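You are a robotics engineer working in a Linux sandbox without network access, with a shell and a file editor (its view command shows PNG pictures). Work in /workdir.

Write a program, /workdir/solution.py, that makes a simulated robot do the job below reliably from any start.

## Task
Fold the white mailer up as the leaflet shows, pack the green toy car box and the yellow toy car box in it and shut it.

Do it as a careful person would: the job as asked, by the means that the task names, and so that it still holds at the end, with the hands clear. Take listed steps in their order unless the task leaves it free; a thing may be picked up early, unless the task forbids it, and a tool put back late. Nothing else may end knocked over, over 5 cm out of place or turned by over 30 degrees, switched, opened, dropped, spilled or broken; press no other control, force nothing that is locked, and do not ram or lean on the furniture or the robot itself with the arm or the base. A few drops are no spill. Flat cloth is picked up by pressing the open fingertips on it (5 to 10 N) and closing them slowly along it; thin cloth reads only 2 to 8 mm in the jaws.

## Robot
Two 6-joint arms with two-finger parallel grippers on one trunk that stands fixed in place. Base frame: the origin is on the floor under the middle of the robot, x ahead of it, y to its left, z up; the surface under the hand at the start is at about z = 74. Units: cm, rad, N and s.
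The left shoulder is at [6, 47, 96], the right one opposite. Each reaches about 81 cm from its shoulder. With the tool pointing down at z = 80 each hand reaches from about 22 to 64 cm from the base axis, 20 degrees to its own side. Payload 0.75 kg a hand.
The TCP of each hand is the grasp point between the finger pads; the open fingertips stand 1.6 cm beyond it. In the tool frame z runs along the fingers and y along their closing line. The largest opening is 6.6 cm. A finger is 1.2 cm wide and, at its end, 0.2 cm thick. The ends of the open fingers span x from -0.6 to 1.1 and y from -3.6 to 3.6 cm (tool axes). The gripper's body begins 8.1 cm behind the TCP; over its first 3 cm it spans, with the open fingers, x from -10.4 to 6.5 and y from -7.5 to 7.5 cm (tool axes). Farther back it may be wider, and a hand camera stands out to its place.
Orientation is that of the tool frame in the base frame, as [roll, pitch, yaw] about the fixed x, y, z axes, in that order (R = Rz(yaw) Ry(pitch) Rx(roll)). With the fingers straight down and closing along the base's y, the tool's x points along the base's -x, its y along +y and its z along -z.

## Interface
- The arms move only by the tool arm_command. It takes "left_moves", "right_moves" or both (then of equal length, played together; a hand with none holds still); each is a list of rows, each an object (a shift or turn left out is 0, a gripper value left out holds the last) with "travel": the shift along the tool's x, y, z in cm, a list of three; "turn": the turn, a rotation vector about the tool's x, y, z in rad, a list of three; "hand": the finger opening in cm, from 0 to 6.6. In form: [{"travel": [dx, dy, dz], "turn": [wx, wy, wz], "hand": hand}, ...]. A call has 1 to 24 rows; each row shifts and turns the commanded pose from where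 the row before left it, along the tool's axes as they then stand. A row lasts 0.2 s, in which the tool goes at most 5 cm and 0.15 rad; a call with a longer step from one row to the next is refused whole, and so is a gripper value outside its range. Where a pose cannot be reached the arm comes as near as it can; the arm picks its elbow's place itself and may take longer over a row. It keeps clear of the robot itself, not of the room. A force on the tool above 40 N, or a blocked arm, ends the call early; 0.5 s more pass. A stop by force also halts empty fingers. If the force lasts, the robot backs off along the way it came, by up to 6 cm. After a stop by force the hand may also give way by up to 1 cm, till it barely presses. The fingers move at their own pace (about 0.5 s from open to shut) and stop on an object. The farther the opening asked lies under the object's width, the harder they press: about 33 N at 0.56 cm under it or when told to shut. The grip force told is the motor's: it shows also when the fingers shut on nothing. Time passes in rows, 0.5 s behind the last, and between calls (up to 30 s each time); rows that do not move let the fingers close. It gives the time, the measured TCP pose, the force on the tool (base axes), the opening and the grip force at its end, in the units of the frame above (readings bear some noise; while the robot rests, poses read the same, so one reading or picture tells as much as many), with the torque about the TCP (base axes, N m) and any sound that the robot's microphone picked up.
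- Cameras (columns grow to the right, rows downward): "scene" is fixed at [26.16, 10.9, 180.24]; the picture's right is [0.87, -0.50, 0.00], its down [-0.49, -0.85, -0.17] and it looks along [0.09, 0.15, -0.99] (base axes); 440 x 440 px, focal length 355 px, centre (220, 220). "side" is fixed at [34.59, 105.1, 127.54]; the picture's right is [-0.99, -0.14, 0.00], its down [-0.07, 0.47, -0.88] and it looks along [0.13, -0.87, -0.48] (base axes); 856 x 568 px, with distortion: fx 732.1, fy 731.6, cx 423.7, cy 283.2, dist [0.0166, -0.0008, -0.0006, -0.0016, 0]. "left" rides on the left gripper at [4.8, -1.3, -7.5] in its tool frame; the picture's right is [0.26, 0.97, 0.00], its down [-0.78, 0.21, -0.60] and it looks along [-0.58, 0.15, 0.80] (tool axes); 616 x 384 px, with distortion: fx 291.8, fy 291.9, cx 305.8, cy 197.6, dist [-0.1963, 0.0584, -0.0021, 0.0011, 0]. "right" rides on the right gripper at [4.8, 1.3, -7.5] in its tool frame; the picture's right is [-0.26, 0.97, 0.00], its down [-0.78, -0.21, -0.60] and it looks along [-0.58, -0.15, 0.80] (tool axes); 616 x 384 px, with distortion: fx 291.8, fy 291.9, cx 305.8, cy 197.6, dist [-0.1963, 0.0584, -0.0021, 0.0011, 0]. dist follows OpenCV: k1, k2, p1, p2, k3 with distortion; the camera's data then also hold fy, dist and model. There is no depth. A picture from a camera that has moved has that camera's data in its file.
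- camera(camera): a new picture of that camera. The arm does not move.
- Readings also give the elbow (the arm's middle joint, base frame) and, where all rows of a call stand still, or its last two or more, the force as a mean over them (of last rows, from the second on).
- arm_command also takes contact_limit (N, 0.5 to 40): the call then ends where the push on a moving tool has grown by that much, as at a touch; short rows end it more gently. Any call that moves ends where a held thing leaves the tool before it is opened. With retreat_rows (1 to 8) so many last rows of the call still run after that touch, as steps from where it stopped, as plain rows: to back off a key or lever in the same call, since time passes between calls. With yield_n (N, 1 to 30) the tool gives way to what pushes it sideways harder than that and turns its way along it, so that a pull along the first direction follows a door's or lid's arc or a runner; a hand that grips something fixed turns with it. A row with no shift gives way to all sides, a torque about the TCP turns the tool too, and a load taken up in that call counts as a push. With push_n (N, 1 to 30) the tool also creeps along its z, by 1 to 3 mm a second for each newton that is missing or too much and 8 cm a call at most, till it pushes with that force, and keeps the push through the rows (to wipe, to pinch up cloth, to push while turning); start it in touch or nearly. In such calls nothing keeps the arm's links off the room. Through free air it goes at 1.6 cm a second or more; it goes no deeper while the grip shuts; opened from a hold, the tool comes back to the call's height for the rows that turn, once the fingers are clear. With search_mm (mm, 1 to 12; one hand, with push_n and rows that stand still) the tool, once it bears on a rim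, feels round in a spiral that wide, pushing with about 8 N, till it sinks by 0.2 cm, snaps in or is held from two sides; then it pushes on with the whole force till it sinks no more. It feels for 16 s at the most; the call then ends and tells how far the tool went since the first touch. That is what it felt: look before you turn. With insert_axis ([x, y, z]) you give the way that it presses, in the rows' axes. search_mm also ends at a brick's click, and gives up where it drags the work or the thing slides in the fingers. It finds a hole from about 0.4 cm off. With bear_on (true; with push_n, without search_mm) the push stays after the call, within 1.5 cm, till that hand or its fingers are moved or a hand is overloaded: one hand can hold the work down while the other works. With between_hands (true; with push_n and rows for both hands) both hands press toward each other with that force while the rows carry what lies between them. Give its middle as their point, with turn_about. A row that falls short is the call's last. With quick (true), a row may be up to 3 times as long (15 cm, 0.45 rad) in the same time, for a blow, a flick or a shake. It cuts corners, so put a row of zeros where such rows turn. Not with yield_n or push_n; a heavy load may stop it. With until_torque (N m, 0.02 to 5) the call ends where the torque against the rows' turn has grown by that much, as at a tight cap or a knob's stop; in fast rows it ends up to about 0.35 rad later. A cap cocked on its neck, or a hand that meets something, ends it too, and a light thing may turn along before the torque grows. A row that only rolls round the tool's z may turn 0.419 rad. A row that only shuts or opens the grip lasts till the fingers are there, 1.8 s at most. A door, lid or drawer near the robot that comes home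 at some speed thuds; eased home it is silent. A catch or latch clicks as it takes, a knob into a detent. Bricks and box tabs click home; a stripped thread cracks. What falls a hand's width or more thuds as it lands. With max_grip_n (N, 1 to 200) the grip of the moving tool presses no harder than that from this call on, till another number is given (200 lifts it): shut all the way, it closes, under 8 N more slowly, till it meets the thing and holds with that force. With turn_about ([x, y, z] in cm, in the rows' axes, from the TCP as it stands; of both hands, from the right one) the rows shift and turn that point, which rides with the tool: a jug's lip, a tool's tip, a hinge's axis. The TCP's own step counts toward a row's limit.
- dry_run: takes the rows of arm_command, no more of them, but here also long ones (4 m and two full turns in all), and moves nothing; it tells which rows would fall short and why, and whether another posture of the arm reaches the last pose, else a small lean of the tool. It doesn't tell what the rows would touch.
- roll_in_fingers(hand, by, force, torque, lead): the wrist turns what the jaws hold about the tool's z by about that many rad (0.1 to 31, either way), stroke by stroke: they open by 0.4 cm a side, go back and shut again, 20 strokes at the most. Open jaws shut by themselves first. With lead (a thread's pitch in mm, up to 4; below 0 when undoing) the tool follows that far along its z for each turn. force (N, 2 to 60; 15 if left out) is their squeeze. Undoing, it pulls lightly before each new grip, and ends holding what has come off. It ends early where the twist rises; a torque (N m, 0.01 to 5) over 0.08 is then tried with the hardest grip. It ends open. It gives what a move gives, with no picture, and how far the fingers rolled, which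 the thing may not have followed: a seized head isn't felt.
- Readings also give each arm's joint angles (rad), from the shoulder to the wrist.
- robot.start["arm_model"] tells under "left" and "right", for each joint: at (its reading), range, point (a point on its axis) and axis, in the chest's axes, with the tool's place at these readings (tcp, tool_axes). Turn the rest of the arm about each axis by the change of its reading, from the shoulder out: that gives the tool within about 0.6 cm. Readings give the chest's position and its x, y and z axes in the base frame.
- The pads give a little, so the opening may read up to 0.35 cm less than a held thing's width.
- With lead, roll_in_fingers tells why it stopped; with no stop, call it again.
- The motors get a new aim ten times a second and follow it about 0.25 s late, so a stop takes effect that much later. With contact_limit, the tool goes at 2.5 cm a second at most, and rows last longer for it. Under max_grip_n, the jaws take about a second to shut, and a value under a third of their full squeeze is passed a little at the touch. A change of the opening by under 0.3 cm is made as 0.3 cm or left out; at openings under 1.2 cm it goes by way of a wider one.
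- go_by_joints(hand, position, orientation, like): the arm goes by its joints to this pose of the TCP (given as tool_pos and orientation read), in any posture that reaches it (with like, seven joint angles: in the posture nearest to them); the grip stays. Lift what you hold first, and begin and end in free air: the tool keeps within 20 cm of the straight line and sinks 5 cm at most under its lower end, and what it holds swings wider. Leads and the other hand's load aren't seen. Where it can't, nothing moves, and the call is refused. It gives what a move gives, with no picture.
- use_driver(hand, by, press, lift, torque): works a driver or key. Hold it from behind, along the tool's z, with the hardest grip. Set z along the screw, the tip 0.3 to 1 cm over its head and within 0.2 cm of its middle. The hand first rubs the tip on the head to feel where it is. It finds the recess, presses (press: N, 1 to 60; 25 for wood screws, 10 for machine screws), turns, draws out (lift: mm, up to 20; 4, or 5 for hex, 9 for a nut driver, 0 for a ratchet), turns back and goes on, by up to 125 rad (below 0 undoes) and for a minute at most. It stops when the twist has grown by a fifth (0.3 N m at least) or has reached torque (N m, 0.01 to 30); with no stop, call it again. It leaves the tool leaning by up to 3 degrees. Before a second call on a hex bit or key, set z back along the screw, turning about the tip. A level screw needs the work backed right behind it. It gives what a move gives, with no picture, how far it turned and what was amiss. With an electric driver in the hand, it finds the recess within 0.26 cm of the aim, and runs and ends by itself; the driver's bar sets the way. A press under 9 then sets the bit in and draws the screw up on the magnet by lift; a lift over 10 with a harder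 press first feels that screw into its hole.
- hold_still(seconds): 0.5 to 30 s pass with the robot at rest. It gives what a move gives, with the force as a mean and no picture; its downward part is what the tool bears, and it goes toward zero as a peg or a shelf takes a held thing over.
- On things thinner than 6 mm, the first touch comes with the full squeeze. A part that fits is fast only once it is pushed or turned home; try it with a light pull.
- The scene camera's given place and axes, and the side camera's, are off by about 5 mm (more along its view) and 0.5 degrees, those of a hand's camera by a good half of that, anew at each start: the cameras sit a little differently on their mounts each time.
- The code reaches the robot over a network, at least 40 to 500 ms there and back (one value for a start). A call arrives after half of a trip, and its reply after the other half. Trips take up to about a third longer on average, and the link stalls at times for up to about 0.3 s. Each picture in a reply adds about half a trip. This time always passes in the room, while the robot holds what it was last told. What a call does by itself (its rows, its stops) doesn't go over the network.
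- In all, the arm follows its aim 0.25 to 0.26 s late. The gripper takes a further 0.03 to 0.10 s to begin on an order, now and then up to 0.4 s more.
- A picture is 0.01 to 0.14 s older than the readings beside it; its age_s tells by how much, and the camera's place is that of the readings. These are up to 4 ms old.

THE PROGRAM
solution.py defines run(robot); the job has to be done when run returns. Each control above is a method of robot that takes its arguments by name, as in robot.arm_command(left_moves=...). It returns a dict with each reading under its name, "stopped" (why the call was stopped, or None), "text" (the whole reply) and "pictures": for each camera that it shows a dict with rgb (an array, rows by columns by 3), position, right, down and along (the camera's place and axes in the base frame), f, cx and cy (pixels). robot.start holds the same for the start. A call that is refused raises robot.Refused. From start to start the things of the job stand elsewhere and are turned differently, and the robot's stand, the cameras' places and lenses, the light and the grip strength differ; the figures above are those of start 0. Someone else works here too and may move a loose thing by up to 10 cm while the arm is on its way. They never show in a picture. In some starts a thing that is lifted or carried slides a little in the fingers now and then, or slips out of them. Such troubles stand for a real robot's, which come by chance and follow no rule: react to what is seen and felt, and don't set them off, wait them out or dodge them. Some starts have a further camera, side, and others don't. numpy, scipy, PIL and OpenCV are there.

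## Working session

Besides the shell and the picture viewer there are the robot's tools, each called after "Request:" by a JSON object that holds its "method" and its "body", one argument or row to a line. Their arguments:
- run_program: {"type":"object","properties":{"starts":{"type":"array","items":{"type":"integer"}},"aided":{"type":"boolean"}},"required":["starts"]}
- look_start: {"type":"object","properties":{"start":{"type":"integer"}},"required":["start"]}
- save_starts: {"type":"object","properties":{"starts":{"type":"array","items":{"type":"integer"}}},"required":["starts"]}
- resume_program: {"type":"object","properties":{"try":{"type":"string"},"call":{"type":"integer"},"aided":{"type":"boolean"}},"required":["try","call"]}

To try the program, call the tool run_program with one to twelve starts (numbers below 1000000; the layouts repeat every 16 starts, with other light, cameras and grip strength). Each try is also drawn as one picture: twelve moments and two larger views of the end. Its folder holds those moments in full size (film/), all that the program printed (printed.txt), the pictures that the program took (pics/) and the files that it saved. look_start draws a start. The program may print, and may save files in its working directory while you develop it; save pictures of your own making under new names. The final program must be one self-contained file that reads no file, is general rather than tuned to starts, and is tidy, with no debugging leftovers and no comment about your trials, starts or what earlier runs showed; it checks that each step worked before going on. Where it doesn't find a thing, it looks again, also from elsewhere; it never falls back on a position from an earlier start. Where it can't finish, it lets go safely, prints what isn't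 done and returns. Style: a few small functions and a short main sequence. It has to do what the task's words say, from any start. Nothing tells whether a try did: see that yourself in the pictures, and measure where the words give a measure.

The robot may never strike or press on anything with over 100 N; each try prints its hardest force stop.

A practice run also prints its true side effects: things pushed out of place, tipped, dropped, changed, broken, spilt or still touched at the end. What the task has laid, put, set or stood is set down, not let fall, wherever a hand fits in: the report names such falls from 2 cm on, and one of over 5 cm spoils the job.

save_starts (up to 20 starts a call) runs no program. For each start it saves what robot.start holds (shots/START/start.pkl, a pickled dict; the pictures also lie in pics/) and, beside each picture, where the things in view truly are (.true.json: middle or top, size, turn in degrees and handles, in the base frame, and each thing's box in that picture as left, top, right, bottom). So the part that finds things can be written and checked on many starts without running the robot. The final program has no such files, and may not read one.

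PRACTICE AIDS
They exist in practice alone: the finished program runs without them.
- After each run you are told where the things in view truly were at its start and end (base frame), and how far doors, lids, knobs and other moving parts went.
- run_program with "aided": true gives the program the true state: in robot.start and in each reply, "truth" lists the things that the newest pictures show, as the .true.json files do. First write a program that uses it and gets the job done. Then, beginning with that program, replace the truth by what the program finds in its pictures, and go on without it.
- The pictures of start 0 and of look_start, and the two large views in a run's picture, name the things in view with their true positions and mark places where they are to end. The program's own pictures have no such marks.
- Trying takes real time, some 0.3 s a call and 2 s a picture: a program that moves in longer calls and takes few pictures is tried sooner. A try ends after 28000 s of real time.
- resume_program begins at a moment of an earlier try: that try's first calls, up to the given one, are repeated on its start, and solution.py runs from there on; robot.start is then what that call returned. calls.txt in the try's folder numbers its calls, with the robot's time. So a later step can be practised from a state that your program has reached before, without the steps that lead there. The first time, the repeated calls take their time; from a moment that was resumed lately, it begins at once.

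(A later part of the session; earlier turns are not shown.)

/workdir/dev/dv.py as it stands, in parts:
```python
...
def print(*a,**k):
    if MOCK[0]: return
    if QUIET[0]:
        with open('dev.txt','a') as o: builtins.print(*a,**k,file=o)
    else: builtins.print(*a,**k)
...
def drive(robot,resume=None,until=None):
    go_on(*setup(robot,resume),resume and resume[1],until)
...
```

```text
truly, parts that move: white mailer right inner wall turns from 90 (shut) to 0 (open) degrees: 0 at the start, 0 to 108.5 on the way, 89.5 at the end; white mailer right wall top turns from 90 (shut) to 0 (open) degrees: 0 at the start, 0 to 97.5 on the way, 89.8 at the end; white mailer right outer wall turns from 90 (shut) to 0 (open) degrees: -0 at the start, -0 to 90.7 on the way, 89.5 at the end; white mailer right front ear turns from 90 (shut) to 0 (open) degrees: -0 at the start, -71.4 to 172 on the way, 89.5 at the end; white mailer right back ear turns from 90 (shut) to 0 (open) degrees: 0 at the start, -46.9 to 170 on the way, 89.5 at the end; white mailer right lid wing turns from 90 (shut) to 0 (open) degrees: 0 at the start, 0 to 162.5 on the way, 89 at the end; white mailer front wall turns from 90 (shut) to 0 (open) degrees: 0 at the start, 0 to 158.4 on the way, 89.3 at the end; white mailer back wall turns from 90 (shut) to 0 (open) degrees: -0 at the start, -0 to 91.3 on the way, 91 at the end
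The mailer is folded, packed and shut.

start 35: the program ran to its end; ended at 1483 s after 671 calls; force stops 0; side effects: none; picture: runs/065_start35/film.png
truly, at the start (base frame, cm): white mailer middle [33.5, 20.8, 74.1], turned -52.0 degrees; green toy car box middle [32.5, 44.2, 74.9], turned -14.0 degrees; white mailer inside top [33.8, 21.0, 74.3], turned -52.0 degrees; yellow toy car box middle [51.0, -6.8, 74.9], turned -24.0 degrees; oak stave middle [46.3, -51.9, 79.8], turned 0.0 degrees; oak stave middle [42.1, -51.9, 79.8], turned 0.0 degrees; oak stave middle [37.9, -51.9, 79.8], turned 0.0 degrees; stave rest middle [40.0, -51.9, 75.3], turned 0.0 degrees; oak stave middle [33.7, -51.9, 79.8], turned 0.0 degrees; press plunger middle [48.5, -40.7, 78.7], turned -90.0 degrees; oak stave middle [29.5, -51.9, 79.8], turned 0.0 degrees; white mailer left lid wing middle [40.7, 38.9, 74.1], turned to 0.0 degrees (shut 90.0, open 0.0); truck leaflet middle [77.1, -49.5, 87.3], turned 90.0 degrees; white mailer left back ear middle [33.4, 34.5, 74.1], turned to 0.0 degrees (shut 90.0, open 0.0); basket hoop middle [33.5, -38.5, 74.8], turned -90.0 degrees; white mailer lid middle [46.8, 31.0, 74.1], turned to -0.0 degrees (shut 90.0, open 0.0)
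truly, at the end (base frame, cm): white mailer middle [37.1, 2.4, 74.1], turned -88.0 degrees; green toy car box middle [37.4, 5.3, 75.2], turned -179.0 degrees; white mailer inside top [37.5, 2.4, 74.3], turned -88.0 degrees; yellow toy car box middle [37.3, 0.1, 75.2], turned 3.0 degrees; white mailer right wall top middle [37.4, -6.1, 80.3], turned to 87.4 degrees (shut 90.0, open 0.0); white mailer right outer wall middle [37.4, -6.5, 77.2], turned to 89.6 degrees (shut 90.0, open 0.0); white mailer right inner wall middle [37.4, -5.8, 77.3], turned to 91.9 degrees (shut 90.0, open 0.0); white mailer right lid wing middle [37.5, -5.4, 77.8], turned to 89.0 degrees (shut 90.0, open 0.0); white mailer right front ear middle [34.3, -6.2, 77.1], turned to 89.5 degrees (shut 90.0, open 0.0); white mailer right back ear middle [40.4, -6.0, 77.0], turned to 89.5 degrees (shut 90.0, open 0.0); white mailer left wall top middle [36.8, 10.9, 80.2], turned to 93.0 degrees (shut 90.0, open 0.0); white mailer left outer wall middle [36.8, 11.2, 77.2], turned to 89.6 degrees (shut 90.0, open 0.0); white mailer left back ear middle [39.8, 11.0, 77.0], turned to 89.5 degrees (shut 90.0, open 0.0); white mailer left inner wall middle [36.8, 10.5, 77.2], turned to 86.3 degrees (shut 90.0, open 0.0); white mailer left lid wing middle [36.9, 10.1, 77.8], turned to 89.0 degrees (shut 90.0, open 0.0); white mailer left front ear middle [33.7, 10.8, 77.1], turned to 89.5 degrees (shut 90.0, open 0.0)
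truly, parts that move: white mailer left lid wing turns from 90 (shut) to 0 (open) degrees: 0 at the start, 0 to 160.8 on the way, 89 at the end; white mailer left back ear turns from 90 (shut) to 0 (open) degrees: 0 at the start, -21 to 172 on the way, 89.5 at the end; white mailer lid turns from 90 (shut) to 0 (open) degrees: -0 at the start, -2.1 to 91.4 on the way, 91.4 at the end; white mailer tuck flap turns from 90 (shut) to 0 (open) degrees: -0 at the start, -0.8 to 130.3 on the way, 88.1 at the end; white mailer back wall turns from 90 (shut) to 0 (open) degrees: -0 at the start, -0 to 91.3 on the way, 91.1 at the end; white mailer right lid wing turns from 90 (shut) to 0 (open) degrees: 0 at the start, 0 to 164.5 on the way, 89 at the end; white mailer left outer wall turns from 90 (shut) to 0 (open) degrees: -0 at the start, -0.1 to 90.5 on the way, 89.6 at the end; white mailer left wall top turns from 90 (shut) to 0 (open) degrees: 0 at the start, 0 to 98.6 on the way, 93 at the end
fold the front wall up: the wall's edge slipped off the finger
The mailer is folded, packed and shut.

start 36: the program ran to its end; ended at 1375 s after 672 calls; force stops 0; side effects: none; picture: runs/065_start36/film.png
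truly, at the start (base frame, cm): white mailer middle [35.4, 21.0, 74.1], turned -115.0 degrees; green toy car box middle [31.0, 41.2, 74.9], turned 5.0 degrees; white mailer inside top [35.8, 20.8, 74.3], turned -115.0 degrees; yellow toy car box middle [46.2, -3.8, 74.9], turned 6.0 degrees; oak stave middle [46.3, -51.9, 79.8], turned 0.0 degrees; oak stave middle [42.1, -51.9, 79.8], turned 0.0 degrees; oak stave middle [37.9, -51.9, 79.8], turned 0.0 degrees; stave rest middle [40.0, -51.9, 75.3], turned 0.0 degrees; oak stave middle [33.7, -51.9, 79.8], turned 0.0 degrees; press plunger middle [48.5, -40.7, 78.7], turned -90.0 degrees; oak stave middle [29.5, -51.9, 79.8], turned 0.0 degrees; truck leaflet middle [77.1, -49.5, 87.3], turned 90.0 degrees; white mailer left front ear middle [32.6, 34.4, 74.1], turned to -0.0 degrees (shut 90.0, open 0.0); basket hoop middle [33.5, -38.5, 74.8], turned -90.0 degrees; white mailer left inner wall middle [43.4, 37.8, 74.1], turned to 0.0 degrees (shut 90.0, open 0.0); white mailer left wall top middle [42.0, 34.8, 74.1], turned to 0.0 degrees (shut 90.0, open 0.0)
truly, at the end (base frame, cm): white mailer middle [36.9, 3.1, 74.1], turned -89.0 degrees; green toy car box middle [37.0, 5.8, 75.2], turned -177.0 degrees; white mailer inside top [37.3, 3.1, 74.3], turned -89.0 degrees; yellow toy car box middle [36.9, 0.0, 75.2], turned 1.0 degrees; white mailer right wall top middle [36.9, -5.5, 80.3], turned to 86.4 degrees (shut 90.0, open 0.0); white mailer right outer wall middle [36.9, -5.8, 77.2], turned to 89.6 degrees (shut 90.0, open 0.0); white mailer right back ear middle [39.9, -5.4, 77.0], turned to 89.5 degrees (shut 90.0, open 0.0); white mailer right inner wall middle [36.9, -5.1, 77.3], turned to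 92.9 degrees (shut 90.0, open 0.0); white mailer right lid wing middle [37.0, -4.7, 77.8], turned to 89.0 degrees (shut 90.0, open 0.0); white mailer right front ear middle [33.9, -5.5, 77.1], turned to 89.5 degrees (shut 90.0, open 0.0); white mailer left wall top middle [36.8, 11.6, 80.2], turned to 91.6 degrees (shut 90.0, open 0.0); white mailer left outer wall middle [36.8, 11.9, 77.2], turned to 89.6 degrees (shut 90.0, open 0.0); white mailer left back ear middle [39.7, 11.6, 77.0], turned to 89.5 degrees (shut 90.0, open 0.0); white mailer left inner wall middle [36.8, 11.2, 77.2], turned to 87.7 degrees (shut 90.0, open 0.0); white mailer left lid wing middle [36.9, 10.8, 77.8], turned to 89.0 degrees (shut 90.0, open 0.0); white mailer left front ear middle [33.7, 11.5, 77.1], turned to 89.5 degrees (shut 90.0, open 0.0)
truly, parts that move: white mailer left front ear turns from 90 (shut) to 0 (open) degrees: -0 at the start, -77.3 to 172 on the way, 89.5 at the end; white mailer left inner wall turns from 90 (shut) to 0 (open) degrees: 0 at the start, 0 to 99.2 on the way, 87.7 at the end; white mailer left wall top turns from 90 (shut) to 0 (open) degrees: 0 at the start, 0 to 98.8 on the way, 91.6 at the end; white mailer left outer wall turns from 90 (shut) to 0 (open) degrees: -0 at the start, -3.2 to 90.4 on the way, 89.6 at the end; white mailer left back ear turns from 90 (shut) to 0 (open) degrees: 0 at the start, -11.6 to 157.2 on the way, 89.5 at the end; white mailer left lid wing turns from 90 (shut) to 0 (open) degrees: 0 at the start, 0 to 166 on the way, 89 at the end; white mailer back wall turns from 90 (shut) to 0 (open) degrees: -0 at the start, -0 to 142.5 on the way, 91.1 at the end; white mailer front wall turns from 90 (shut) to 0 (open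) degrees: 0 at the start, 0 to 161 on the way, 89.3 at the end
The mailer is folded, packed and shut.

start 37: the program ran to its end; ended at 1611 s after 647 calls; force stops 0; side effects: none; picture: runs/065_start37/film.png
truly, at the start (base frame, cm): white mailer middle [39.1, 21.1, 74.1], turned -56.0 degrees; green toy car box middle [35.3, 50.5, 74.9], turned -26.0 degrees; white mailer inside top [39.5, 21.3, 74.3], turned -56.0 degrees; yellow toy car box middle [39.2, -11.0, 74.9], turned -13.0 degrees; white mailer right front ear middle [38.4, 7.4, 74.1], turned to -0.0 degrees (shut 90.0, open 0.0); white mailer front wall middle [32.2, 16.4, 74.1], turned to 0.0 degrees (shut 90.0, open 0.0); white mailer right outer wall middle [45.8, 11.2, 74.1], turned to -0.0 degrees (shut 90.0, open 0.0); white mailer right wall top middle [47.7, 8.4, 74.1], turned to 0.0 degrees (shut 90.0, open 0.0); white mailer right inner wall middle [49.6, 5.7, 74.1], turned to 0.0 degrees (shut 90.0, open 0.0); white mailer left front ear middle [26.1, 25.4, 74.1], turned to -0.0 degrees (shut 90.0, open 0.0); white mailer left inner wall middle [28.7, 36.5, 74.1], turned to 0.0 degrees (shut 90.0, open 0.0); white mailer left wall top middle [30.5, 33.7, 74.1], turned to 0.0 degrees (shut 90.0, open 0.0); white mailer left outer wall middle [32.4, 30.9, 74.1], turned to -0.0 degrees (shut 90.0, open 0.0); white mailer left back ear middle [39.9, 34.8, 74.1], turned to 0.0 degrees (shut 90.0, open 0.0); white mailer right back ear middle [52.1, 16.8, 74.1], turned to 0.0 degrees (shut 90.0, open 0.0); white mailer left lid wing middle [47.4, 38.7, 74.1], turned to 0.0 degrees (shut 90.0, open 0.0)
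truly, at the end (base frame, cm): white mailer middle [37.5, 2.6, 74.1], turned -89.0 degrees; green toy car box middle [37.9, 5.3, 75.2], turned -179.0 degrees; yellow toy car box middle [37.9, -0.1, 75.2], turned 1.0 degrees; white mailer right wall top middle [37.7, -5.9, 80.3], turned to 85.4 degrees (shut 90.0, open 0.0); white mailer right outer wall middle [37.7, -6.2, 77.2], turned to 89.6 degrees (shut 90.0, open 0.0); white mailer right inner wall middle [37.7, -5.5, 77.3], turned to 93.9 degrees (shut 90.0, open 0.0); white mailer right lid wing middle [37.8, -5.0, 77.8], turned to 90.9 degrees (shut 90.0, open 0.0); white mailer right back ear middle [40.7, -5.8, 77.0], turned to 89.5 degrees (shut 90.0, open 0.0); white mailer left wall top middle [37.3, 11.1, 80.2], turned to 92.4 degrees (shut 90.0, open 0.0); white mailer left outer wall middle [37.3, 11.5, 77.2], turned to 89.6 degrees (shut 90.0, open 0.0); white mailer left back ear middle [40.2, 11.2, 77.0], turned to 89.5 degrees (shut 90.0, open 0.0); white mailer left inner wall middle [37.3, 10.8, 77.2], turned to 86.9 degrees (shut 90.0, open 0.0); white mailer left lid wing middle [37.4, 10.4, 77.8], turned to 89.0 degrees (shut 90.0, open 0.0); white mailer left front ear middle [34.2, 11.1, 77.1], turned to 89.5 degrees (shut 90.0, open 0.0); white mailer lid middle [37.5, 2.6, 80.0], turned to 91.3 degrees (shut 90.0, open 0.0); white mailer back wall middle [42.8, 2.8, 77.2], turned to 91.2 degrees (shut 90.0, open 0.0)
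truly, parts that move: white mailer right front ear turns from 90 (shut) to 0 (open) degrees: -0 at the start, -72.9 to 172 on the way, 89.5 at the end; white mailer front wall turns from 90 (shut) to 0 (open) degrees: 0 at the start, 0 to 160.2 on the way, 89.2 at the end; white mailer right outer wall turns from 90 (shut) to 0 (open) degrees: -0 at the start, -0 to 90.7 on the way, 89.6 at the end; white mailer right wall top turns from 90 (shut) to 0 (open) degrees: 0 at the start, 0 to 98.5 on the way, 85.4 at the end; white mailer right inner wall turns from 90 (shut) to 0 (open) degrees: 0 at the start, -0.1 to 108.5 on the way, 93.9 at the end; white mailer left front ear turns from 90 (shut) to 0 (open) degrees: -0 at the start, -72.9 to 172 on the way, 89.5 at the end; white mailer left inner wall turns from 90 (shut) to 0 (open) degrees: 0 at the start, 0 to 99.4 on the way, 86.9 at the end; white mailer left wall top turns from 90 (shut) to 0 (open) degrees: 0 at the start, 0 to 98.8 on the way, 92.4 at the end
The mailer is folded, packed and shut.

start 38: the program ran to its end; ended at 1538 s after 683 calls; force stops 0; side effects: none; picture: runs/065_start38/film.png
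truly, at the start (base frame, cm): white mailer middle [34.3, 20.4, 74.1], turned -60.0 degrees; green toy car box middle [36.7, 48.3, 74.9], turned -34.0 degrees; white mailer inside top [34.7, 20.6, 74.3], turned -60.0 degrees; yellow toy car box middle [32.1, -6.8, 74.9], turned -37.0 degrees; white mailer right front ear middle [32.4, 6.9, 74.1], turned to -0.0 degrees (shut 90.0, open 0.0); white mailer left back ear middle [36.2, 34.0, 74.1], turned to 0.0 degrees (shut 90.0, open 0.0); white mailer left inner wall middle [25.1, 36.6, 74.1], turned to 0.0 degrees (shut 90.0, open 0.0); white mailer left lid wing middle [44.0, 37.4, 74.1], turned to 0.0 degrees (shut 90.0, open 0.0); white mailer left wall top middle [26.8, 33.7, 74.1], turned to 0.0 degrees (shut 90.0, open 0.0); white mailer right wall top middle [41.8, 7.1, 74.1], turned to 0.0 degrees (shut 90.0, open 0.0); white mailer right outer wall middle [40.2, 10.1, 74.1], turned to -0.0 degrees (shut 90.0, open 0.0); white mailer front wall middle [27.0, 16.3, 74.1], turned to 0.0 degrees (shut 90.0, open 0.0); white mailer right inner wall middle [43.5, 4.2, 74.1], turned to 0.0 degrees (shut 90.0, open 0.0); white mailer left outer wall middle [28.4, 30.8, 74.1], turned to -0.0 degrees (shut 90.0, open 0.0); white mailer back wall middle [41.7, 24.6, 74.1], turned to -0.0 degrees (shut 90.0, open 0.0); white mailer lid middle [48.9, 28.7, 74.1], turned to -0.0 degrees (shut 90.0, open 0.0)
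truly, at the end (base frame, cm): white mailer middle [36.8, 1.2, 74.1], turned -89.0 degrees; green toy car box middle [37.2, 4.0, 75.2], turned -179.0 degrees; white mailer inside top [37.2, 1.2, 74.3], turned -89.0 degrees; yellow toy car box middle [36.9, -1.8, 75.2], turned -179.0 degrees; white mailer right wall top middle [36.9, -7.3, 80.2], turned to 91.7 degrees (shut 90.0, open 0.0); white mailer right outer wall middle [36.9, -7.7, 77.2], turned to 89.6 degrees (shut 90.0, open 0.0); white mailer right lid wing middle [37.0, -6.6, 77.8], turned to 89.0 degrees (shut 90.0, open 0.0); white mailer right inner wall middle [36.9, -7.0, 77.2], turned to 87.6 degrees (shut 90.0, open 0.0); white mailer right back ear middle [39.8, -7.3, 77.0], turned to 89.5 degrees (shut 90.0, open 0.0); white mailer right front ear middle [33.8, -7.4, 77.1], turned to 89.5 degrees (shut 90.0, open 0.0); white mailer left wall top middle [36.7, 9.7, 80.2], turned to 92.3 degrees (shut 90.0, open 0.0); white mailer left outer wall middle [36.7, 10.0, 77.2], turned to 89.6 degrees (shut 90.0, open 0.0); white mailer left back ear middle [39.6, 9.7, 77.0], turned to 89.5 degrees (shut 90.0, open 0.0); white mailer left inner wall middle [36.7, 9.3, 77.2], turned to 87.0 degrees (shut 90.0, open 0.0); white mailer left lid wing middle [36.8, 8.9, 77.8], turned to 89.0 degrees (shut 90.0, open 0.0); white mailer left front ear middle [33.6, 9.6, 77.1], turned to 89.5 degrees (shut 90.0, open 0.0)
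truly, parts that move: white mailer right front ear turns from 90 (shut) to 0 (open) degrees: -0 at the start, -77 to 172 on the way, 89.5 at the end; white mailer left back ear turns from 90 (shut) to 0 (open) degrees: 0 at the start, -20.1 to 172 on the way, 89.5 at the end; white mailer left inner wall turns from 90 (shut) to 0 (open) degrees: 0 at the start, 0 to 108.1 on the way, 87 at the end; white mailer left lid wing turns from 90 (shut) to 0 (open) degrees: 0 at the start, 0 to 164.9 on the way, 89 at the end; white mailer left wall top turns from 90 (shut) to 0 (open) degrees: 0 at the start, 0 to 98.6 on the way, 92.3 at the end; white mailer right wall top turns from 90 (shut) to 0 (open) degrees: 0 at the start, 0 to 98 on the way, 91.7 at the end; white mailer right outer wall turns from 90 (shut) to 0 (open) degrees: -0 at the start, -0 to 90.6 on the way, 89.6 at the end; white mailer front wall turns from 90 (shut) to 0 (open) degrees: 0 at the start, 0 to 161.1 on the way, 89.3 at the end
fold the front wall up: the wall's edge slipped off the finger
The mailer is folded, packed and shut.

start 39: the program ran to its end; ended at 1420 s after 648 calls; force stops 0; side effects: none; picture: runs/065_start39/film.png
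truly, at the start (base frame, cm): white mailer middle [36.8, 15.8, 74.1], turned -125.0 degrees; green toy car box middle [31.8, 47.9, 74.9], turned 26.0 degrees; white mailer inside top [37.1, 15.6, 74.3], turned -125.0 degrees; yellow toy car box middle [46.4, -10.3, 74.9], turned -20.0 degrees; white mailer right wall top middle [28.1, 3.2, 74.1], turned to 0.0 degrees (shut 90.0, open 0.0); white mailer right inner wall middle [26.2, 0.5, 74.1], turned to 0.0 degrees (shut 90.0, open 0.0); white mailer right outer wall middle [30.0, 6.0, 74.1], turned to -0.0 degrees (shut 90.0, open 0.0); white mailer right front ear middle [23.8, 11.6, 74.1], turned to -0.0 degrees (shut 90.0, open 0.0); white mailer right back ear middle [37.4, 2.1, 74.1], turned to 0.0 degrees (shut 90.0, open 0.0); white mailer front wall middle [29.9, 20.6, 74.1], turned to 0.0 degrees (shut 90.0, open 0.0); white mailer back wall middle [43.7, 11.0, 74.1], turned to -0.0 degrees (shut 90.0, open 0.0); white mailer right lid wing middle [44.9, -1.9, 74.1], turned to 0.0 degrees (shut 90.0, open 0.0); white mailer lid middle [50.5, 6.3, 74.1], turned to -0.0 degrees (shut 90.0, open 0.0); white mailer left outer wall middle [43.6, 25.6, 74.1], turned to -0.0 degrees (shut 90.0, open 0.0); white mailer left front ear middle [36.1, 29.5, 74.1], turned to -0.0 degrees (shut 90.0, open 0.0); white mailer left back ear middle [49.8, 20.0, 74.1], turned to 0.0 degrees (shut 90.0, open 0.0)
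truly, at the end (base frame, cm): white mailer middle [36.4, 1.8, 74.1], turned -90.0 degrees; green toy car box middle [36.8, 4.7, 75.2], turned -178.0 degrees; white mailer inside top [36.8, 1.8, 74.3], turned -90.0 degrees; yellow toy car box middle [37.0, -0.4, 75.2], turned 1.0 degrees; white mailer right wall top middle [36.4, -6.7, 80.2], turned to 90.9 degrees (shut 90.0, open 0.0); white mailer right outer wall middle [36.4, -7.0, 77.2], turned to 89.5 degrees (shut 90.0, open 0.0); white mailer right lid wing middle [36.6, -5.9, 77.8], turned to 89.0 degrees (shut 90.0, open 0.0); white mailer right inner wall middle [36.4, -6.3, 77.2], turned to 88.4 degrees (shut 90.0, open 0.0); white mailer right back ear middle [39.4, -6.7, 77.0], turned to 89.5 degrees (shut 90.0, open 0.0); white mailer right front ear middle [33.4, -6.7, 77.1], turned to 89.5 degrees (shut 90.0, open 0.0); white mailer left wall top middle [36.4, 10.4, 80.2], turned to 92.1 degrees (shut 90.0, open 0.0); white mailer left outer wall middle [36.4, 10.7, 77.2], turned to 89.6 degrees (shut 90.0, open 0.0); white mailer left back ear middle [39.3, 10.4, 77.0], turned to 89.5 degrees (shut 90.0, open 0.0); white mailer left inner wall middle [36.4, 10.0, 77.2], turned to 87.2 degrees (shut 90.0, open 0.0); white mailer left front ear middle [33.3, 10.3, 77.1], turned to 89.5 degrees (shut 90.0, open 0.0); white mailer left lid wing middle [36.5, 9.6, 77.8], turned to 89.0 degrees (shut 90.0, open 0.0)
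truly, parts that move: white mailer right wall top turns from 90 (shut) to 0 (open) degrees: 0 at the start, 0 to 94.2 on the way, 90.9 at the end; white mailer right inner wall turns from 90 (shut) to 0 (open) degrees: 0 at the start, -0.1 to 108.4 on the way, 88.4 at the end; white mailer right outer wall turns from 90 (shut) to 0 (open) degrees: -0 at the start, -0 to 90.5 on the way, 89.5 at the end; white mailer right front ear turns from 90 (shut) to 0 (open) degrees: -0 at the start, -66.7 to 172 on the way, 89.5 at the end; white mailer right back ear turns from 90 (shut) to 0 (open) degrees: 0 at the start, -45.4 to 172 on the way, 89.5 at the end; white mailer front wall turns from 90 (shut) to 0 (open) degrees: 0 at the start, 0 to 157.9 on the way, 89.3 at the end; white mailer back wall turns from 90 (shut) to 0 (open) degrees: -0 at the start, -0 to 91.3 on the way, 91 at the end; white mailer right lid wing turns from 90 (shut) to 0 (open) degrees: 0 at the start, -0.2 to 167 on the way, 89 at the end
The mailer is folded, packed and shut.

start 45: the program ran to its end; ended at 1429 s after 702 calls; force stops 0; side effects: none; picture: runs/065_start45/film.png
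truly, at the start (base frame, cm): white mailer middle [31.7, 17.0, 74.1], turned -64.0 degrees; green toy car box middle [53.3, 45.4, 74.9], turned 10.0 degrees; white mailer inside top [32.0, 17.2, 74.3], turned -64.0 degrees; yellow toy car box middle [48.5, -9.1, 74.9], turned -28.0 degrees; white mailer left back ear middle [34.4, 30.4, 74.1], turned to 0.0 degrees (shut 90.0, open 0.0); white mailer left inner wall middle [23.6, 33.8, 74.1], turned to 0.0 degrees (shut 90.0, open 0.0); white mailer left wall top middle [25.0, 30.8, 74.1], turned to 0.0 degrees (shut 90.0, open 0.0); white mailer left lid wing middle [42.5, 33.2, 74.1], turned to 0.0 degrees (shut 90.0, open 0.0); white mailer left outer wall middle [26.5, 27.8, 74.1], turned to -0.0 degrees (shut 90.0, open 0.0); white mailer right front ear middle [28.9, 3.6, 74.1], turned to -0.0 degrees (shut 90.0, open 0.0); white mailer back wall middle [39.3, 20.7, 74.1], turned to -0.0 degrees (shut 90.0, open 0.0); white mailer right wall top middle [38.3, 3.2, 74.1], turned to 0.0 degrees (shut 90.0, open 0.0); white mailer left front ear middle [19.5, 23.2, 74.1], turned to -0.0 degrees (shut 90.0, open 0.0); white mailer lid middle [46.8, 24.3, 74.1], turned to -0.0 degrees (shut 90.0, open 0.0); white mailer right outer wall middle [36.8, 6.3, 74.1], turned to -0.0 degrees (shut 90.0, open 0.0); white mailer right inner wall middle [39.7, 0.2, 74.1], turned to 0.0 degrees (shut 90.0, open 0.0)
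truly, at the end (base frame, cm): white mailer middle [37.5, 2.1, 74.1], turned -89.0 degrees; green toy car box middle [37.7, 4.7, 75.2], turned 0.0 degrees; white mailer inside top [37.9, 2.1, 74.3], turned -89.0 degrees; yellow toy car box middle [37.8, -0.7, 75.2], turned 1.0 degrees; white mailer right wall top middle [37.7, -6.5, 80.2], turned to 93.4 degrees (shut 90.0, open 0.0); white mailer right outer wall middle [37.7, -6.8, 77.2], turned to 89.6 degrees (shut 90.0, open 0.0); white mailer right lid wing middle [37.7, -5.7, 77.8], turned to 89.0 degrees (shut 90.0, open 0.0); white mailer right inner wall middle [37.7, -6.1, 77.2], turned to 85.9 degrees (shut 90.0, open 0.0); white mailer right front ear middle [34.6, -6.5, 77.1], turned to 89.5 degrees (shut 90.0, open 0.0); white mailer right back ear middle [40.6, -6.4, 77.0], turned to 89.5 degrees (shut 90.0, open 0.0); white mailer left wall top middle [37.3, 10.6, 80.2], turned to 93.2 degrees (shut 90.0, open 0.0); white mailer left outer wall middle [37.3, 10.9, 77.2], turned to 89.6 degrees (shut 90.0, open 0.0); white mailer left back ear middle [40.3, 10.6, 77.0], turned to 89.5 degrees (shut 90.0, open 0.0); white mailer left inner wall middle [37.3, 10.2, 77.2], turned to 86.2 degrees (shut 90.0, open 0.0); white mailer left lid wing middle [37.4, 9.8, 77.8], turned to 89.0 degrees (shut 90.0, open 0.0); white mailer left front ear middle [34.3, 10.5, 77.1], turned to 89.5 degrees (shut 90.0, open 0.0)
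truly, parts that move: white mailer left back ear turns from 90 (shut) to 0 (open) degrees: 0 at the start, -18.1 to 167.9 on the way, 89.5 at the end; white mailer left inner wall turns from 90 (shut) to 0 (open) degrees: 0 at the start, 0 to 109.2 on the way, 86.2 at the end; white mailer left wall top turns from 90 (shut) to 0 (open) degrees: 0 at the start, 0 to 98.5 on the way, 93.2 at the end; white mailer left lid wing turns from 90 (shut) to 0 (open) degrees: 0 at the start, 0 to 160.6 on the way, 89 at the end; white mailer left outer wall turns from 90 (shut) to 0 (open) degrees: -0 at the start, -0.1 to 90.5 on the way, 89.6 at the end; white mailer right front ear turns from 90 (shut) to 0 (open) degrees: -0 at the start, -73.3 to 172 on the way, 89.5 at the end; white mailer back wall turns from 90 (shut) to 0 (open) degrees: -0 at the start, -0 to 140 on the way, 91.2 at the end; white mailer right wall top turns from 90 (shut) to 0 (open) degrees: 0 at the start, 0 to 98 on the way, 93.4 at the end
fold the front wall up: the wall's edge slipped off the finger
pack the green toy car box: the green toy car box was not picked up
The mailer is folded, packed and shut.

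start 47: the program ran to its end; ended at 1848 s after 832 calls; force stops 1, the hardest at 42 N; side effects: none; picture: runs/065_start47/film.png
truly, at the start (base frame, cm): white mailer middle [33.2, 21.7, 74.1], turned -116.0 degrees; green toy car box middle [27.2, 47.6, 74.9], turned 12.0 degrees; white mailer inside top [33.5, 21.5, 74.3], turned -116.0 degrees; yellow toy car box middle [37.9, -6.8, 74.9], turned -40.0 degrees; white mailer right inner wall middle [25.1, 4.9, 74.1], turned to 0.0 degrees (shut 90.0, open 0.0); white mailer right wall top middle [26.6, 7.9, 74.1], turned to 0.0 degrees (shut 90.0, open 0.0); white mailer right outer wall middle [28.0, 10.9, 74.1], turned to -0.0 degrees (shut 90.0, open 0.0); white mailer right back ear middle [36.0, 8.3, 74.1], turned to 0.0 degrees (shut 90.0, open 0.0); white mailer right front ear middle [21.0, 15.5, 74.1], turned to -0.0 degrees (shut 90.0, open 0.0); white mailer right lid wing middle [44.0, 5.5, 74.1], turned to 0.0 degrees (shut 90.0, open 0.0); white mailer back wall middle [40.8, 18.0, 74.1], turned to -0.0 degrees (shut 90.0, open 0.0); white mailer front wall middle [25.6, 25.3, 74.1], turned to 0.0 degrees (shut 90.0, open 0.0); white mailer lid middle [48.3, 14.4, 74.1], turned to -0.0 degrees (shut 90.0, open 0.0); white mailer left front ear middle [30.4, 35.1, 74.1], turned to -0.0 degrees (shut 90.0, open 0.0); white mailer left inner wall middle [41.2, 38.5, 74.1], turned to 0.0 degrees (shut 90.0, open 0.0); white mailer left wall top middle [39.8, 35.5, 74.1], turned to 0.0 degrees (shut 90.0, open 0.0)
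truly, at the end (base frame, cm): white mailer middle [37.0, 2.3, 74.1], turned -89.0 degrees; green toy car box middle [37.2, 5.3, 75.2], turned -178.0 degrees; white mailer inside top [37.4, 2.3, 74.3], turned -89.0 degrees; yellow toy car box middle [37.3, -0.3, 75.2], turned 2.0 degrees; white mailer right wall top middle [37.2, -6.2, 80.3], turned to 86.2 degrees (shut 90.0, open 0.0); white mailer right outer wall middle [37.2, -6.5, 77.2], turned to 89.6 degrees (shut 90.0, open 0.0); white mailer right inner wall middle [37.2, -5.8, 77.3], turned to 93.1 degrees (shut 90.0, open 0.0); white mailer right lid wing middle [37.3, -5.4, 77.8], turned to 89.0 degrees (shut 90.0, open 0.0); white mailer right back ear middle [40.2, -6.1, 77.0], turned to 89.5 degrees (shut 90.0, open 0.0); white mailer left wall top middle [36.7, 10.8, 80.2], turned to 93.7 degrees (shut 90.0, open 0.0); white mailer left outer wall middle [36.7, 11.2, 77.2], turned to 89.6 degrees (shut 90.0, open 0.0); white mailer left back ear middle [39.7, 10.9, 77.0], turned to 89.5 degrees (shut 90.0, open 0.0); white mailer left inner wall middle [36.8, 10.4, 77.2], turned to 85.6 degrees (shut 90.0, open 0.0); white mailer left lid wing middle [36.9, 10.0, 77.8], turned to 89.0 degrees (shut 90.0, open 0.0); white mailer left front ear middle [33.7, 10.7, 77.1], turned to 89.5 degrees (shut 90.0, open 0.0); white mailer lid middle [37.0, 2.3, 80.0], turned to 91.5 degrees (shut 90.0, open 0.0)
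truly, parts that move: white mailer right inner wall turns from 90 (shut) to 0 (open) degrees: 0 at the start, -0.1 to 109.6 on the way, 93.1 at the end; white mailer right wall top turns from 90 (shut) to 0 (open) degrees: 0 at the start, 0 to 98.2 on the way, 86.2 at the end; white mailer right outer wall turns from 90 (shut) to 0 (open) degrees: -0 at the start, -0 to 90.6 on the way, 89.6 at the end; white mailer right back ear turns from 90 (shut) to 0 (open) degrees: 0 at the start, -48.7 to 171.8 on the way, 89.5 at the end; white mailer right front ear turns from 90 (shut) to 0 (open) degrees: -0 at the start, -74.8 to 172 on the way, 89.5 at the end; white mailer right lid wing turns from 90 (shut) to 0 (open) degrees: 0 at the start, -1.1 to 163.7 on the way, 89 at the end; white mailer back wall turns from 90 (shut) to 0 (open) degrees: -0 at the start, -0 to 143.6 on the way, 91 at the end; white mailer front wall turns from 90 (shut) to 0 (open) degrees: 0 at the start, 0 to 159.8 on the way, 89.3 at the end
fold the front wall up: the wall's edge slipped off the finger
fold the front wall up: the wall's edge slipped off the finger
fold the front wall up: the wall's edge slipped off the finger
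fold the front wall up: the wall's edge slipped off the finger
fold the front wall up: the wall's edge slipped off the finger
The mailer is folded, packed and shut.
```

```bash
cd /workdir; cp -r src src_ctx12a; cp solution.py solution_065.py; ls runs/065_start32/film | tail -8; python -c "
import cv2; print(cv2.imread('runs/065_start32/film.png').shape)"
```

```text
04_542s.png
05_722s.png
06_903s.png
07_1044s.png
08_1163s.png
09_1258s.png
10_1393s.png
11_1497s.png
(1000, 1280, 3)
```

View /workdir/runs/065_start32/film.png

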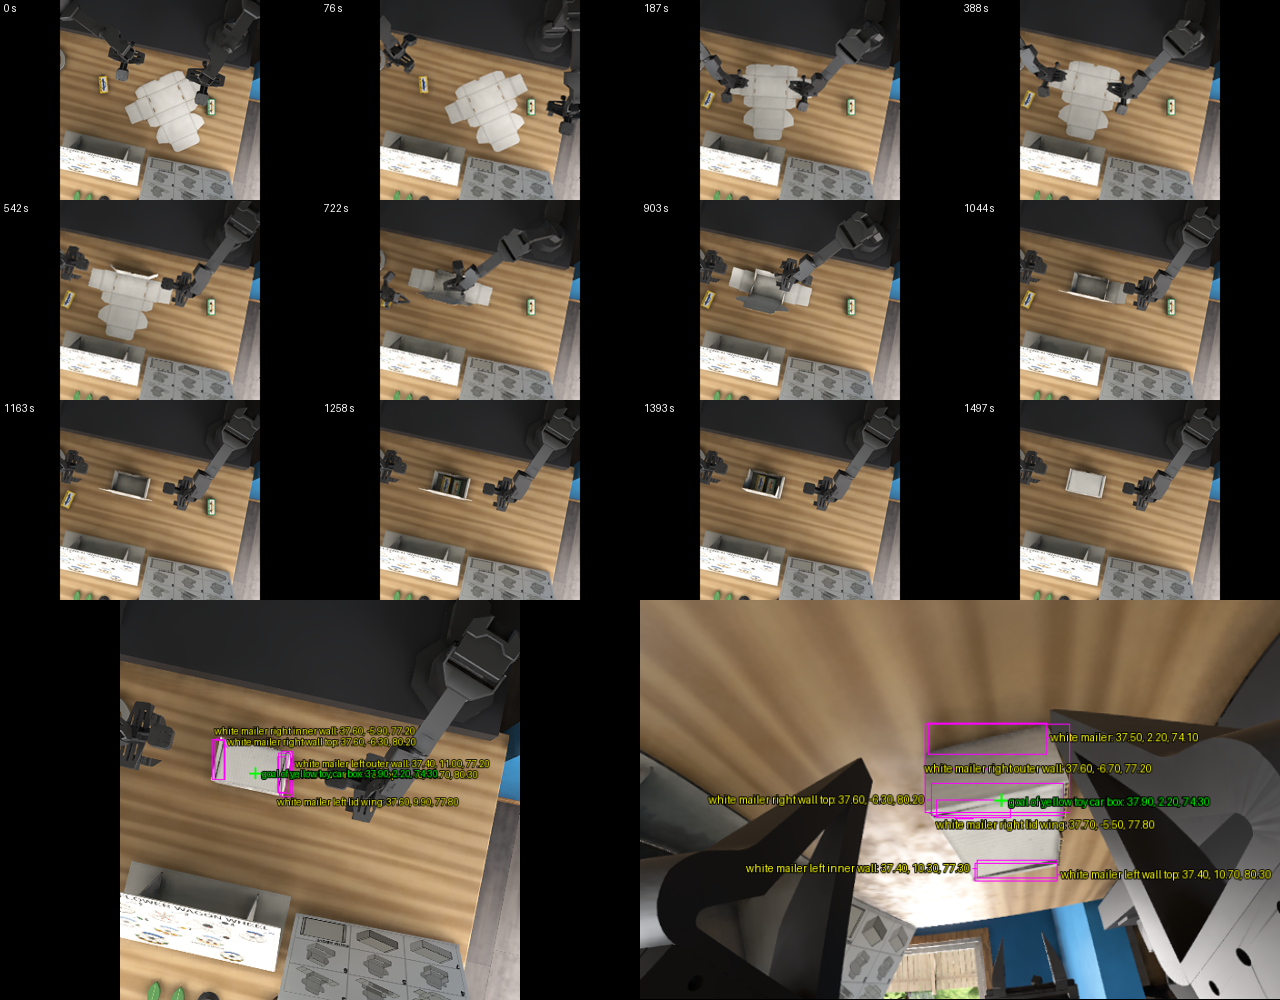

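```bash
cd /workdir; cat > dev/ends.py <<'E'
import sys,glob,cv2,numpy as np,json
rows=[]
for d in sorted(glob.glob(f'/workdir/runs/{sys.argv[1]}_*'),key=lambda d:int(d.split('start')[-1])):
    fs=sorted(glob.glob(d+'/pics/*.png'),key=lambda f:int(f.split('/')[-1].split('_')[0]))
    last={k:[f for f in fs if k in f.split('/')[-1]][-1] for k in('scene','right')}
    j=json.load(open(last['scene'][:-4]+'.json')); p=np.array([37,2.5,78])-j['position']; c=np.array([p@j['right'],p@j['down']])/(p@j['along'])*j['f']+[j['cx'],j['cy']]
    a=cv2.resize(cv2.getRectSubPix(cv2.imread(last['scene']),(100,100),tuple(c)),(200,200),interpolation=cv2.INTER_CUBIC)
    b=cv2.imread(last['right'])[::-1,::-1][60:260,170:390].copy(); cv2.putText(a,d.split('start')[-1],(3,16),0,0.6,(0,0,255),2)
    rows.append(np.hstack([a,b]))
while len(rows)%3: rows.append(0*rows[0])
cv2.imwrite('/workdir/view/a.png',np.vstack([np.hstack(rows[k:k+3]) for k in range(0,len(rows),3)]))
E
python dev/ends.py 065
```

```text
(no output)
```

View /workdir/view/a.png

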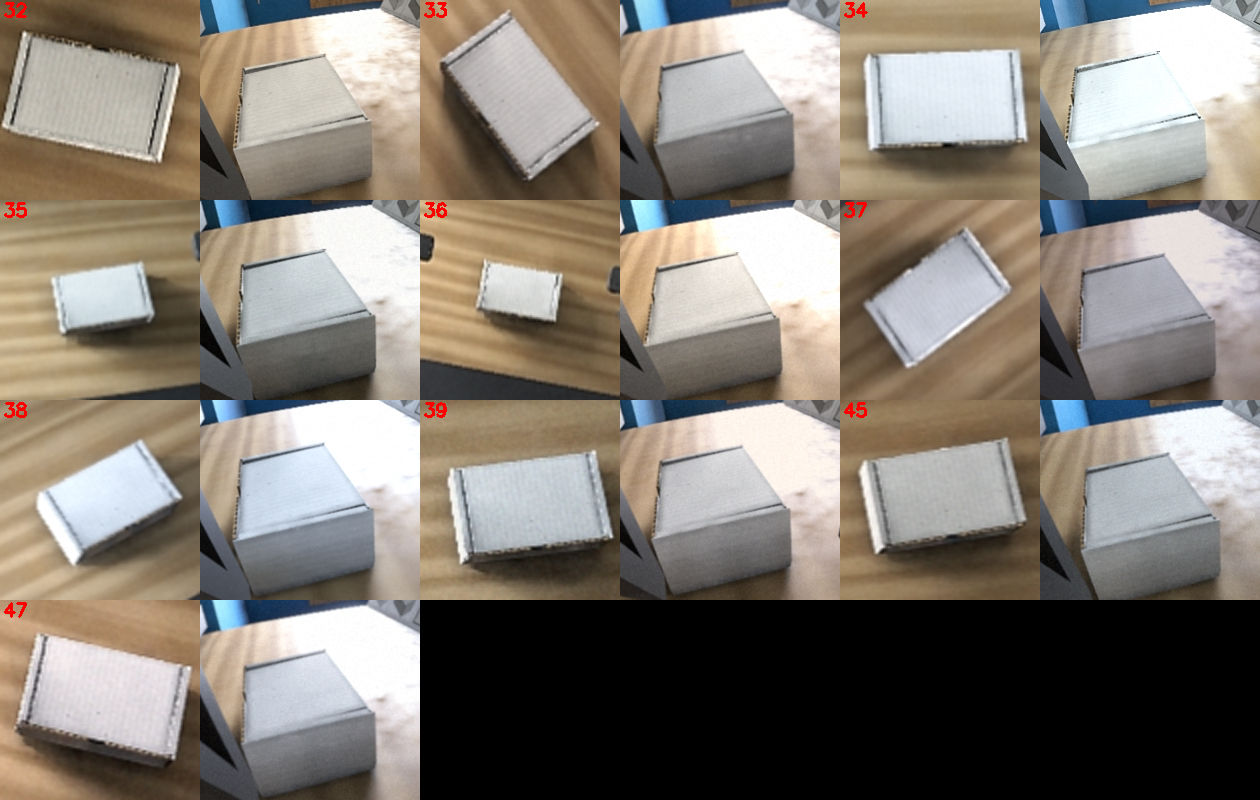

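```bash
cd /workdir; cat dev/flk.py; cat dev/flk2.py; cat > solution.py <<'E'
import sys; sys.path.insert(0,'/workdir/dev')
from dv import *
def run(robot): drive(robot,None,'front')
E
```

```text
import sys; sys.path.insert(0,'/workdir/dev')
from dv import *
for run in sorted(glob.glob('/workdir/runs/'+sys.argv[1]+'*')):
    name=run.split('/')[-1]; st=pickle.load(open(glob.glob(run+'/state/*.pkl')[0],'rb'))
    A={h:Arm(h,st['start']) for h in('left','right')}
    FL={int(l.split()[0]):l.split()[2:5] for l in open(run+'/dev.txt') if 'FLICK' in l}
    L=[l for l in readlog(name) if l['kind']=='arm_command' and 'flick' in l['site'] and 'against' in l['site']]; last=None; o=''
    for a,b in zip(L[::3],L[1::3]):
        kind='fw' if 'front' in a['site'] else 'ear' if 'take_ear' in a['site'] else 'side'
        P=[]
        for h in ('right','left'):
            m=A[h]; m.read(a['r']); m.offset,m.aimed,_=a['arms'][h]
            if m.width>5: break
        F=Frame(*a['place']).seen_by(m); out=-Y if kind=='fw' else X
        f=lambda p:F.local(p.tip+p.R[:,1]*np.sign(p.R[:,1]@F.axes@out)*3.3)
        for l in (a,b):
            m.read(l['r']); m.offset,m.aimed,_=l['arms'][h]; P.append((f(m.now),f(m.goal)))
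        width={'fw':6.01,'ear':4.91,'side':8.81}[kind]; edge={'fw':11.41,'ear':13.4,'side':21.31}[kind]
        at=P[0][0]-width*out; r=P[1][0]-at
        if kind!=last: o+='\n  '+kind
        last=kind; res=FL.get(b['n']+2)
        o+=f" [{a['n']} {P[0][0]@out-edge:.1f} r{np.hypot(r@out,r[2])-width:.1f} a{np.degrees(np.arctan2(r[2],r@out)):.0f} s{r@np.cross(out,Z):.1f}]"+(f"={res[1]}" if res else '')
    print(name,o)
import sys; sys.path.insert(0,'/workdir/dev')
from dv import *
rows=[]
for run in sorted(glob.glob('/workdir/runs/'+sys.argv[1]+'*')):
    name=run.split('/')[-1]; st=pickle.load(open(glob.glob(run+'/state/*.pkl')[0],'rb'))
    A={h:Arm(h,st['start']) for h in('left','right')}
    ALL=readlog(name); byn={l['n']:l for l in ALL}
    L=[l for l in ALL if l['kind']=='arm_command' and 'flick' in l['site'] and 'against' in l['site']]
    for a,b in zip(L[::3],L[1::3]):
        kind='fw' if 'front' in a['site'] else 'ear' if 'take_ear' in a['site'] else 'side'
        if kind!=sys.argv[2]: continue
        m=A['right']; F=Frame(*a['place']).seen_by(m); out=-Y if kind=='fw' else X
        f=lambda p:F.local(p.tip+p.R[:,1]*np.sign(p.R[:,1]@F.axes@out)*3.3)
        P=[]
        for l in (byn[a['n']-2],byn[a['n']-1],a,b):
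            m.read(l['r']); m.offset,m.aimed,_=l['arms']['right']; P.append((f(m.now),m.force@F.axes,m.now.R.T@F.axes,l['r']['t']))
        width={'fw':6.01,'ear':4.91,'side':8.81}[kind]; edge={'fw':11.41,'ear':13.4,'side':21.31}[kind]
        at=P[2][0]-width*out; r=P[3][0]-at; ang=np.degrees(np.arctan2(r[2],r@out))
        if abs(P[2][0]@out-edge)>.45: continue
        z=P[2][2][2]; y=P[2][2][1]
        rows.append((ang,f"{name[1:3]+name[9:]:5} {a['n']} a{ang:.0f} z {P[0][0][2]:.2f} {P[1][0][2]:.2f} {P[2][0][2]:.2f} e{P[2][0]@out-edge:.2f} s{P[2][0]@np.cross(out,Z):.1f} F0{(P[1][1]-P[0][1]).round()} F{(P[2][1]-P[0][1]).round()} lean{np.degrees(np.arctan2(-z@out,-z[2])):.0f} roll{np.degrees(np.arcsin(z@np.cross(out,Z))):.0f} dt{P[3][3]-P[2][3]:.1f} n{len(b['kw']['right_moves'])} off{np.degrees(m.offset).round()}"))
for _,r in sorted(rows): print(r)
```

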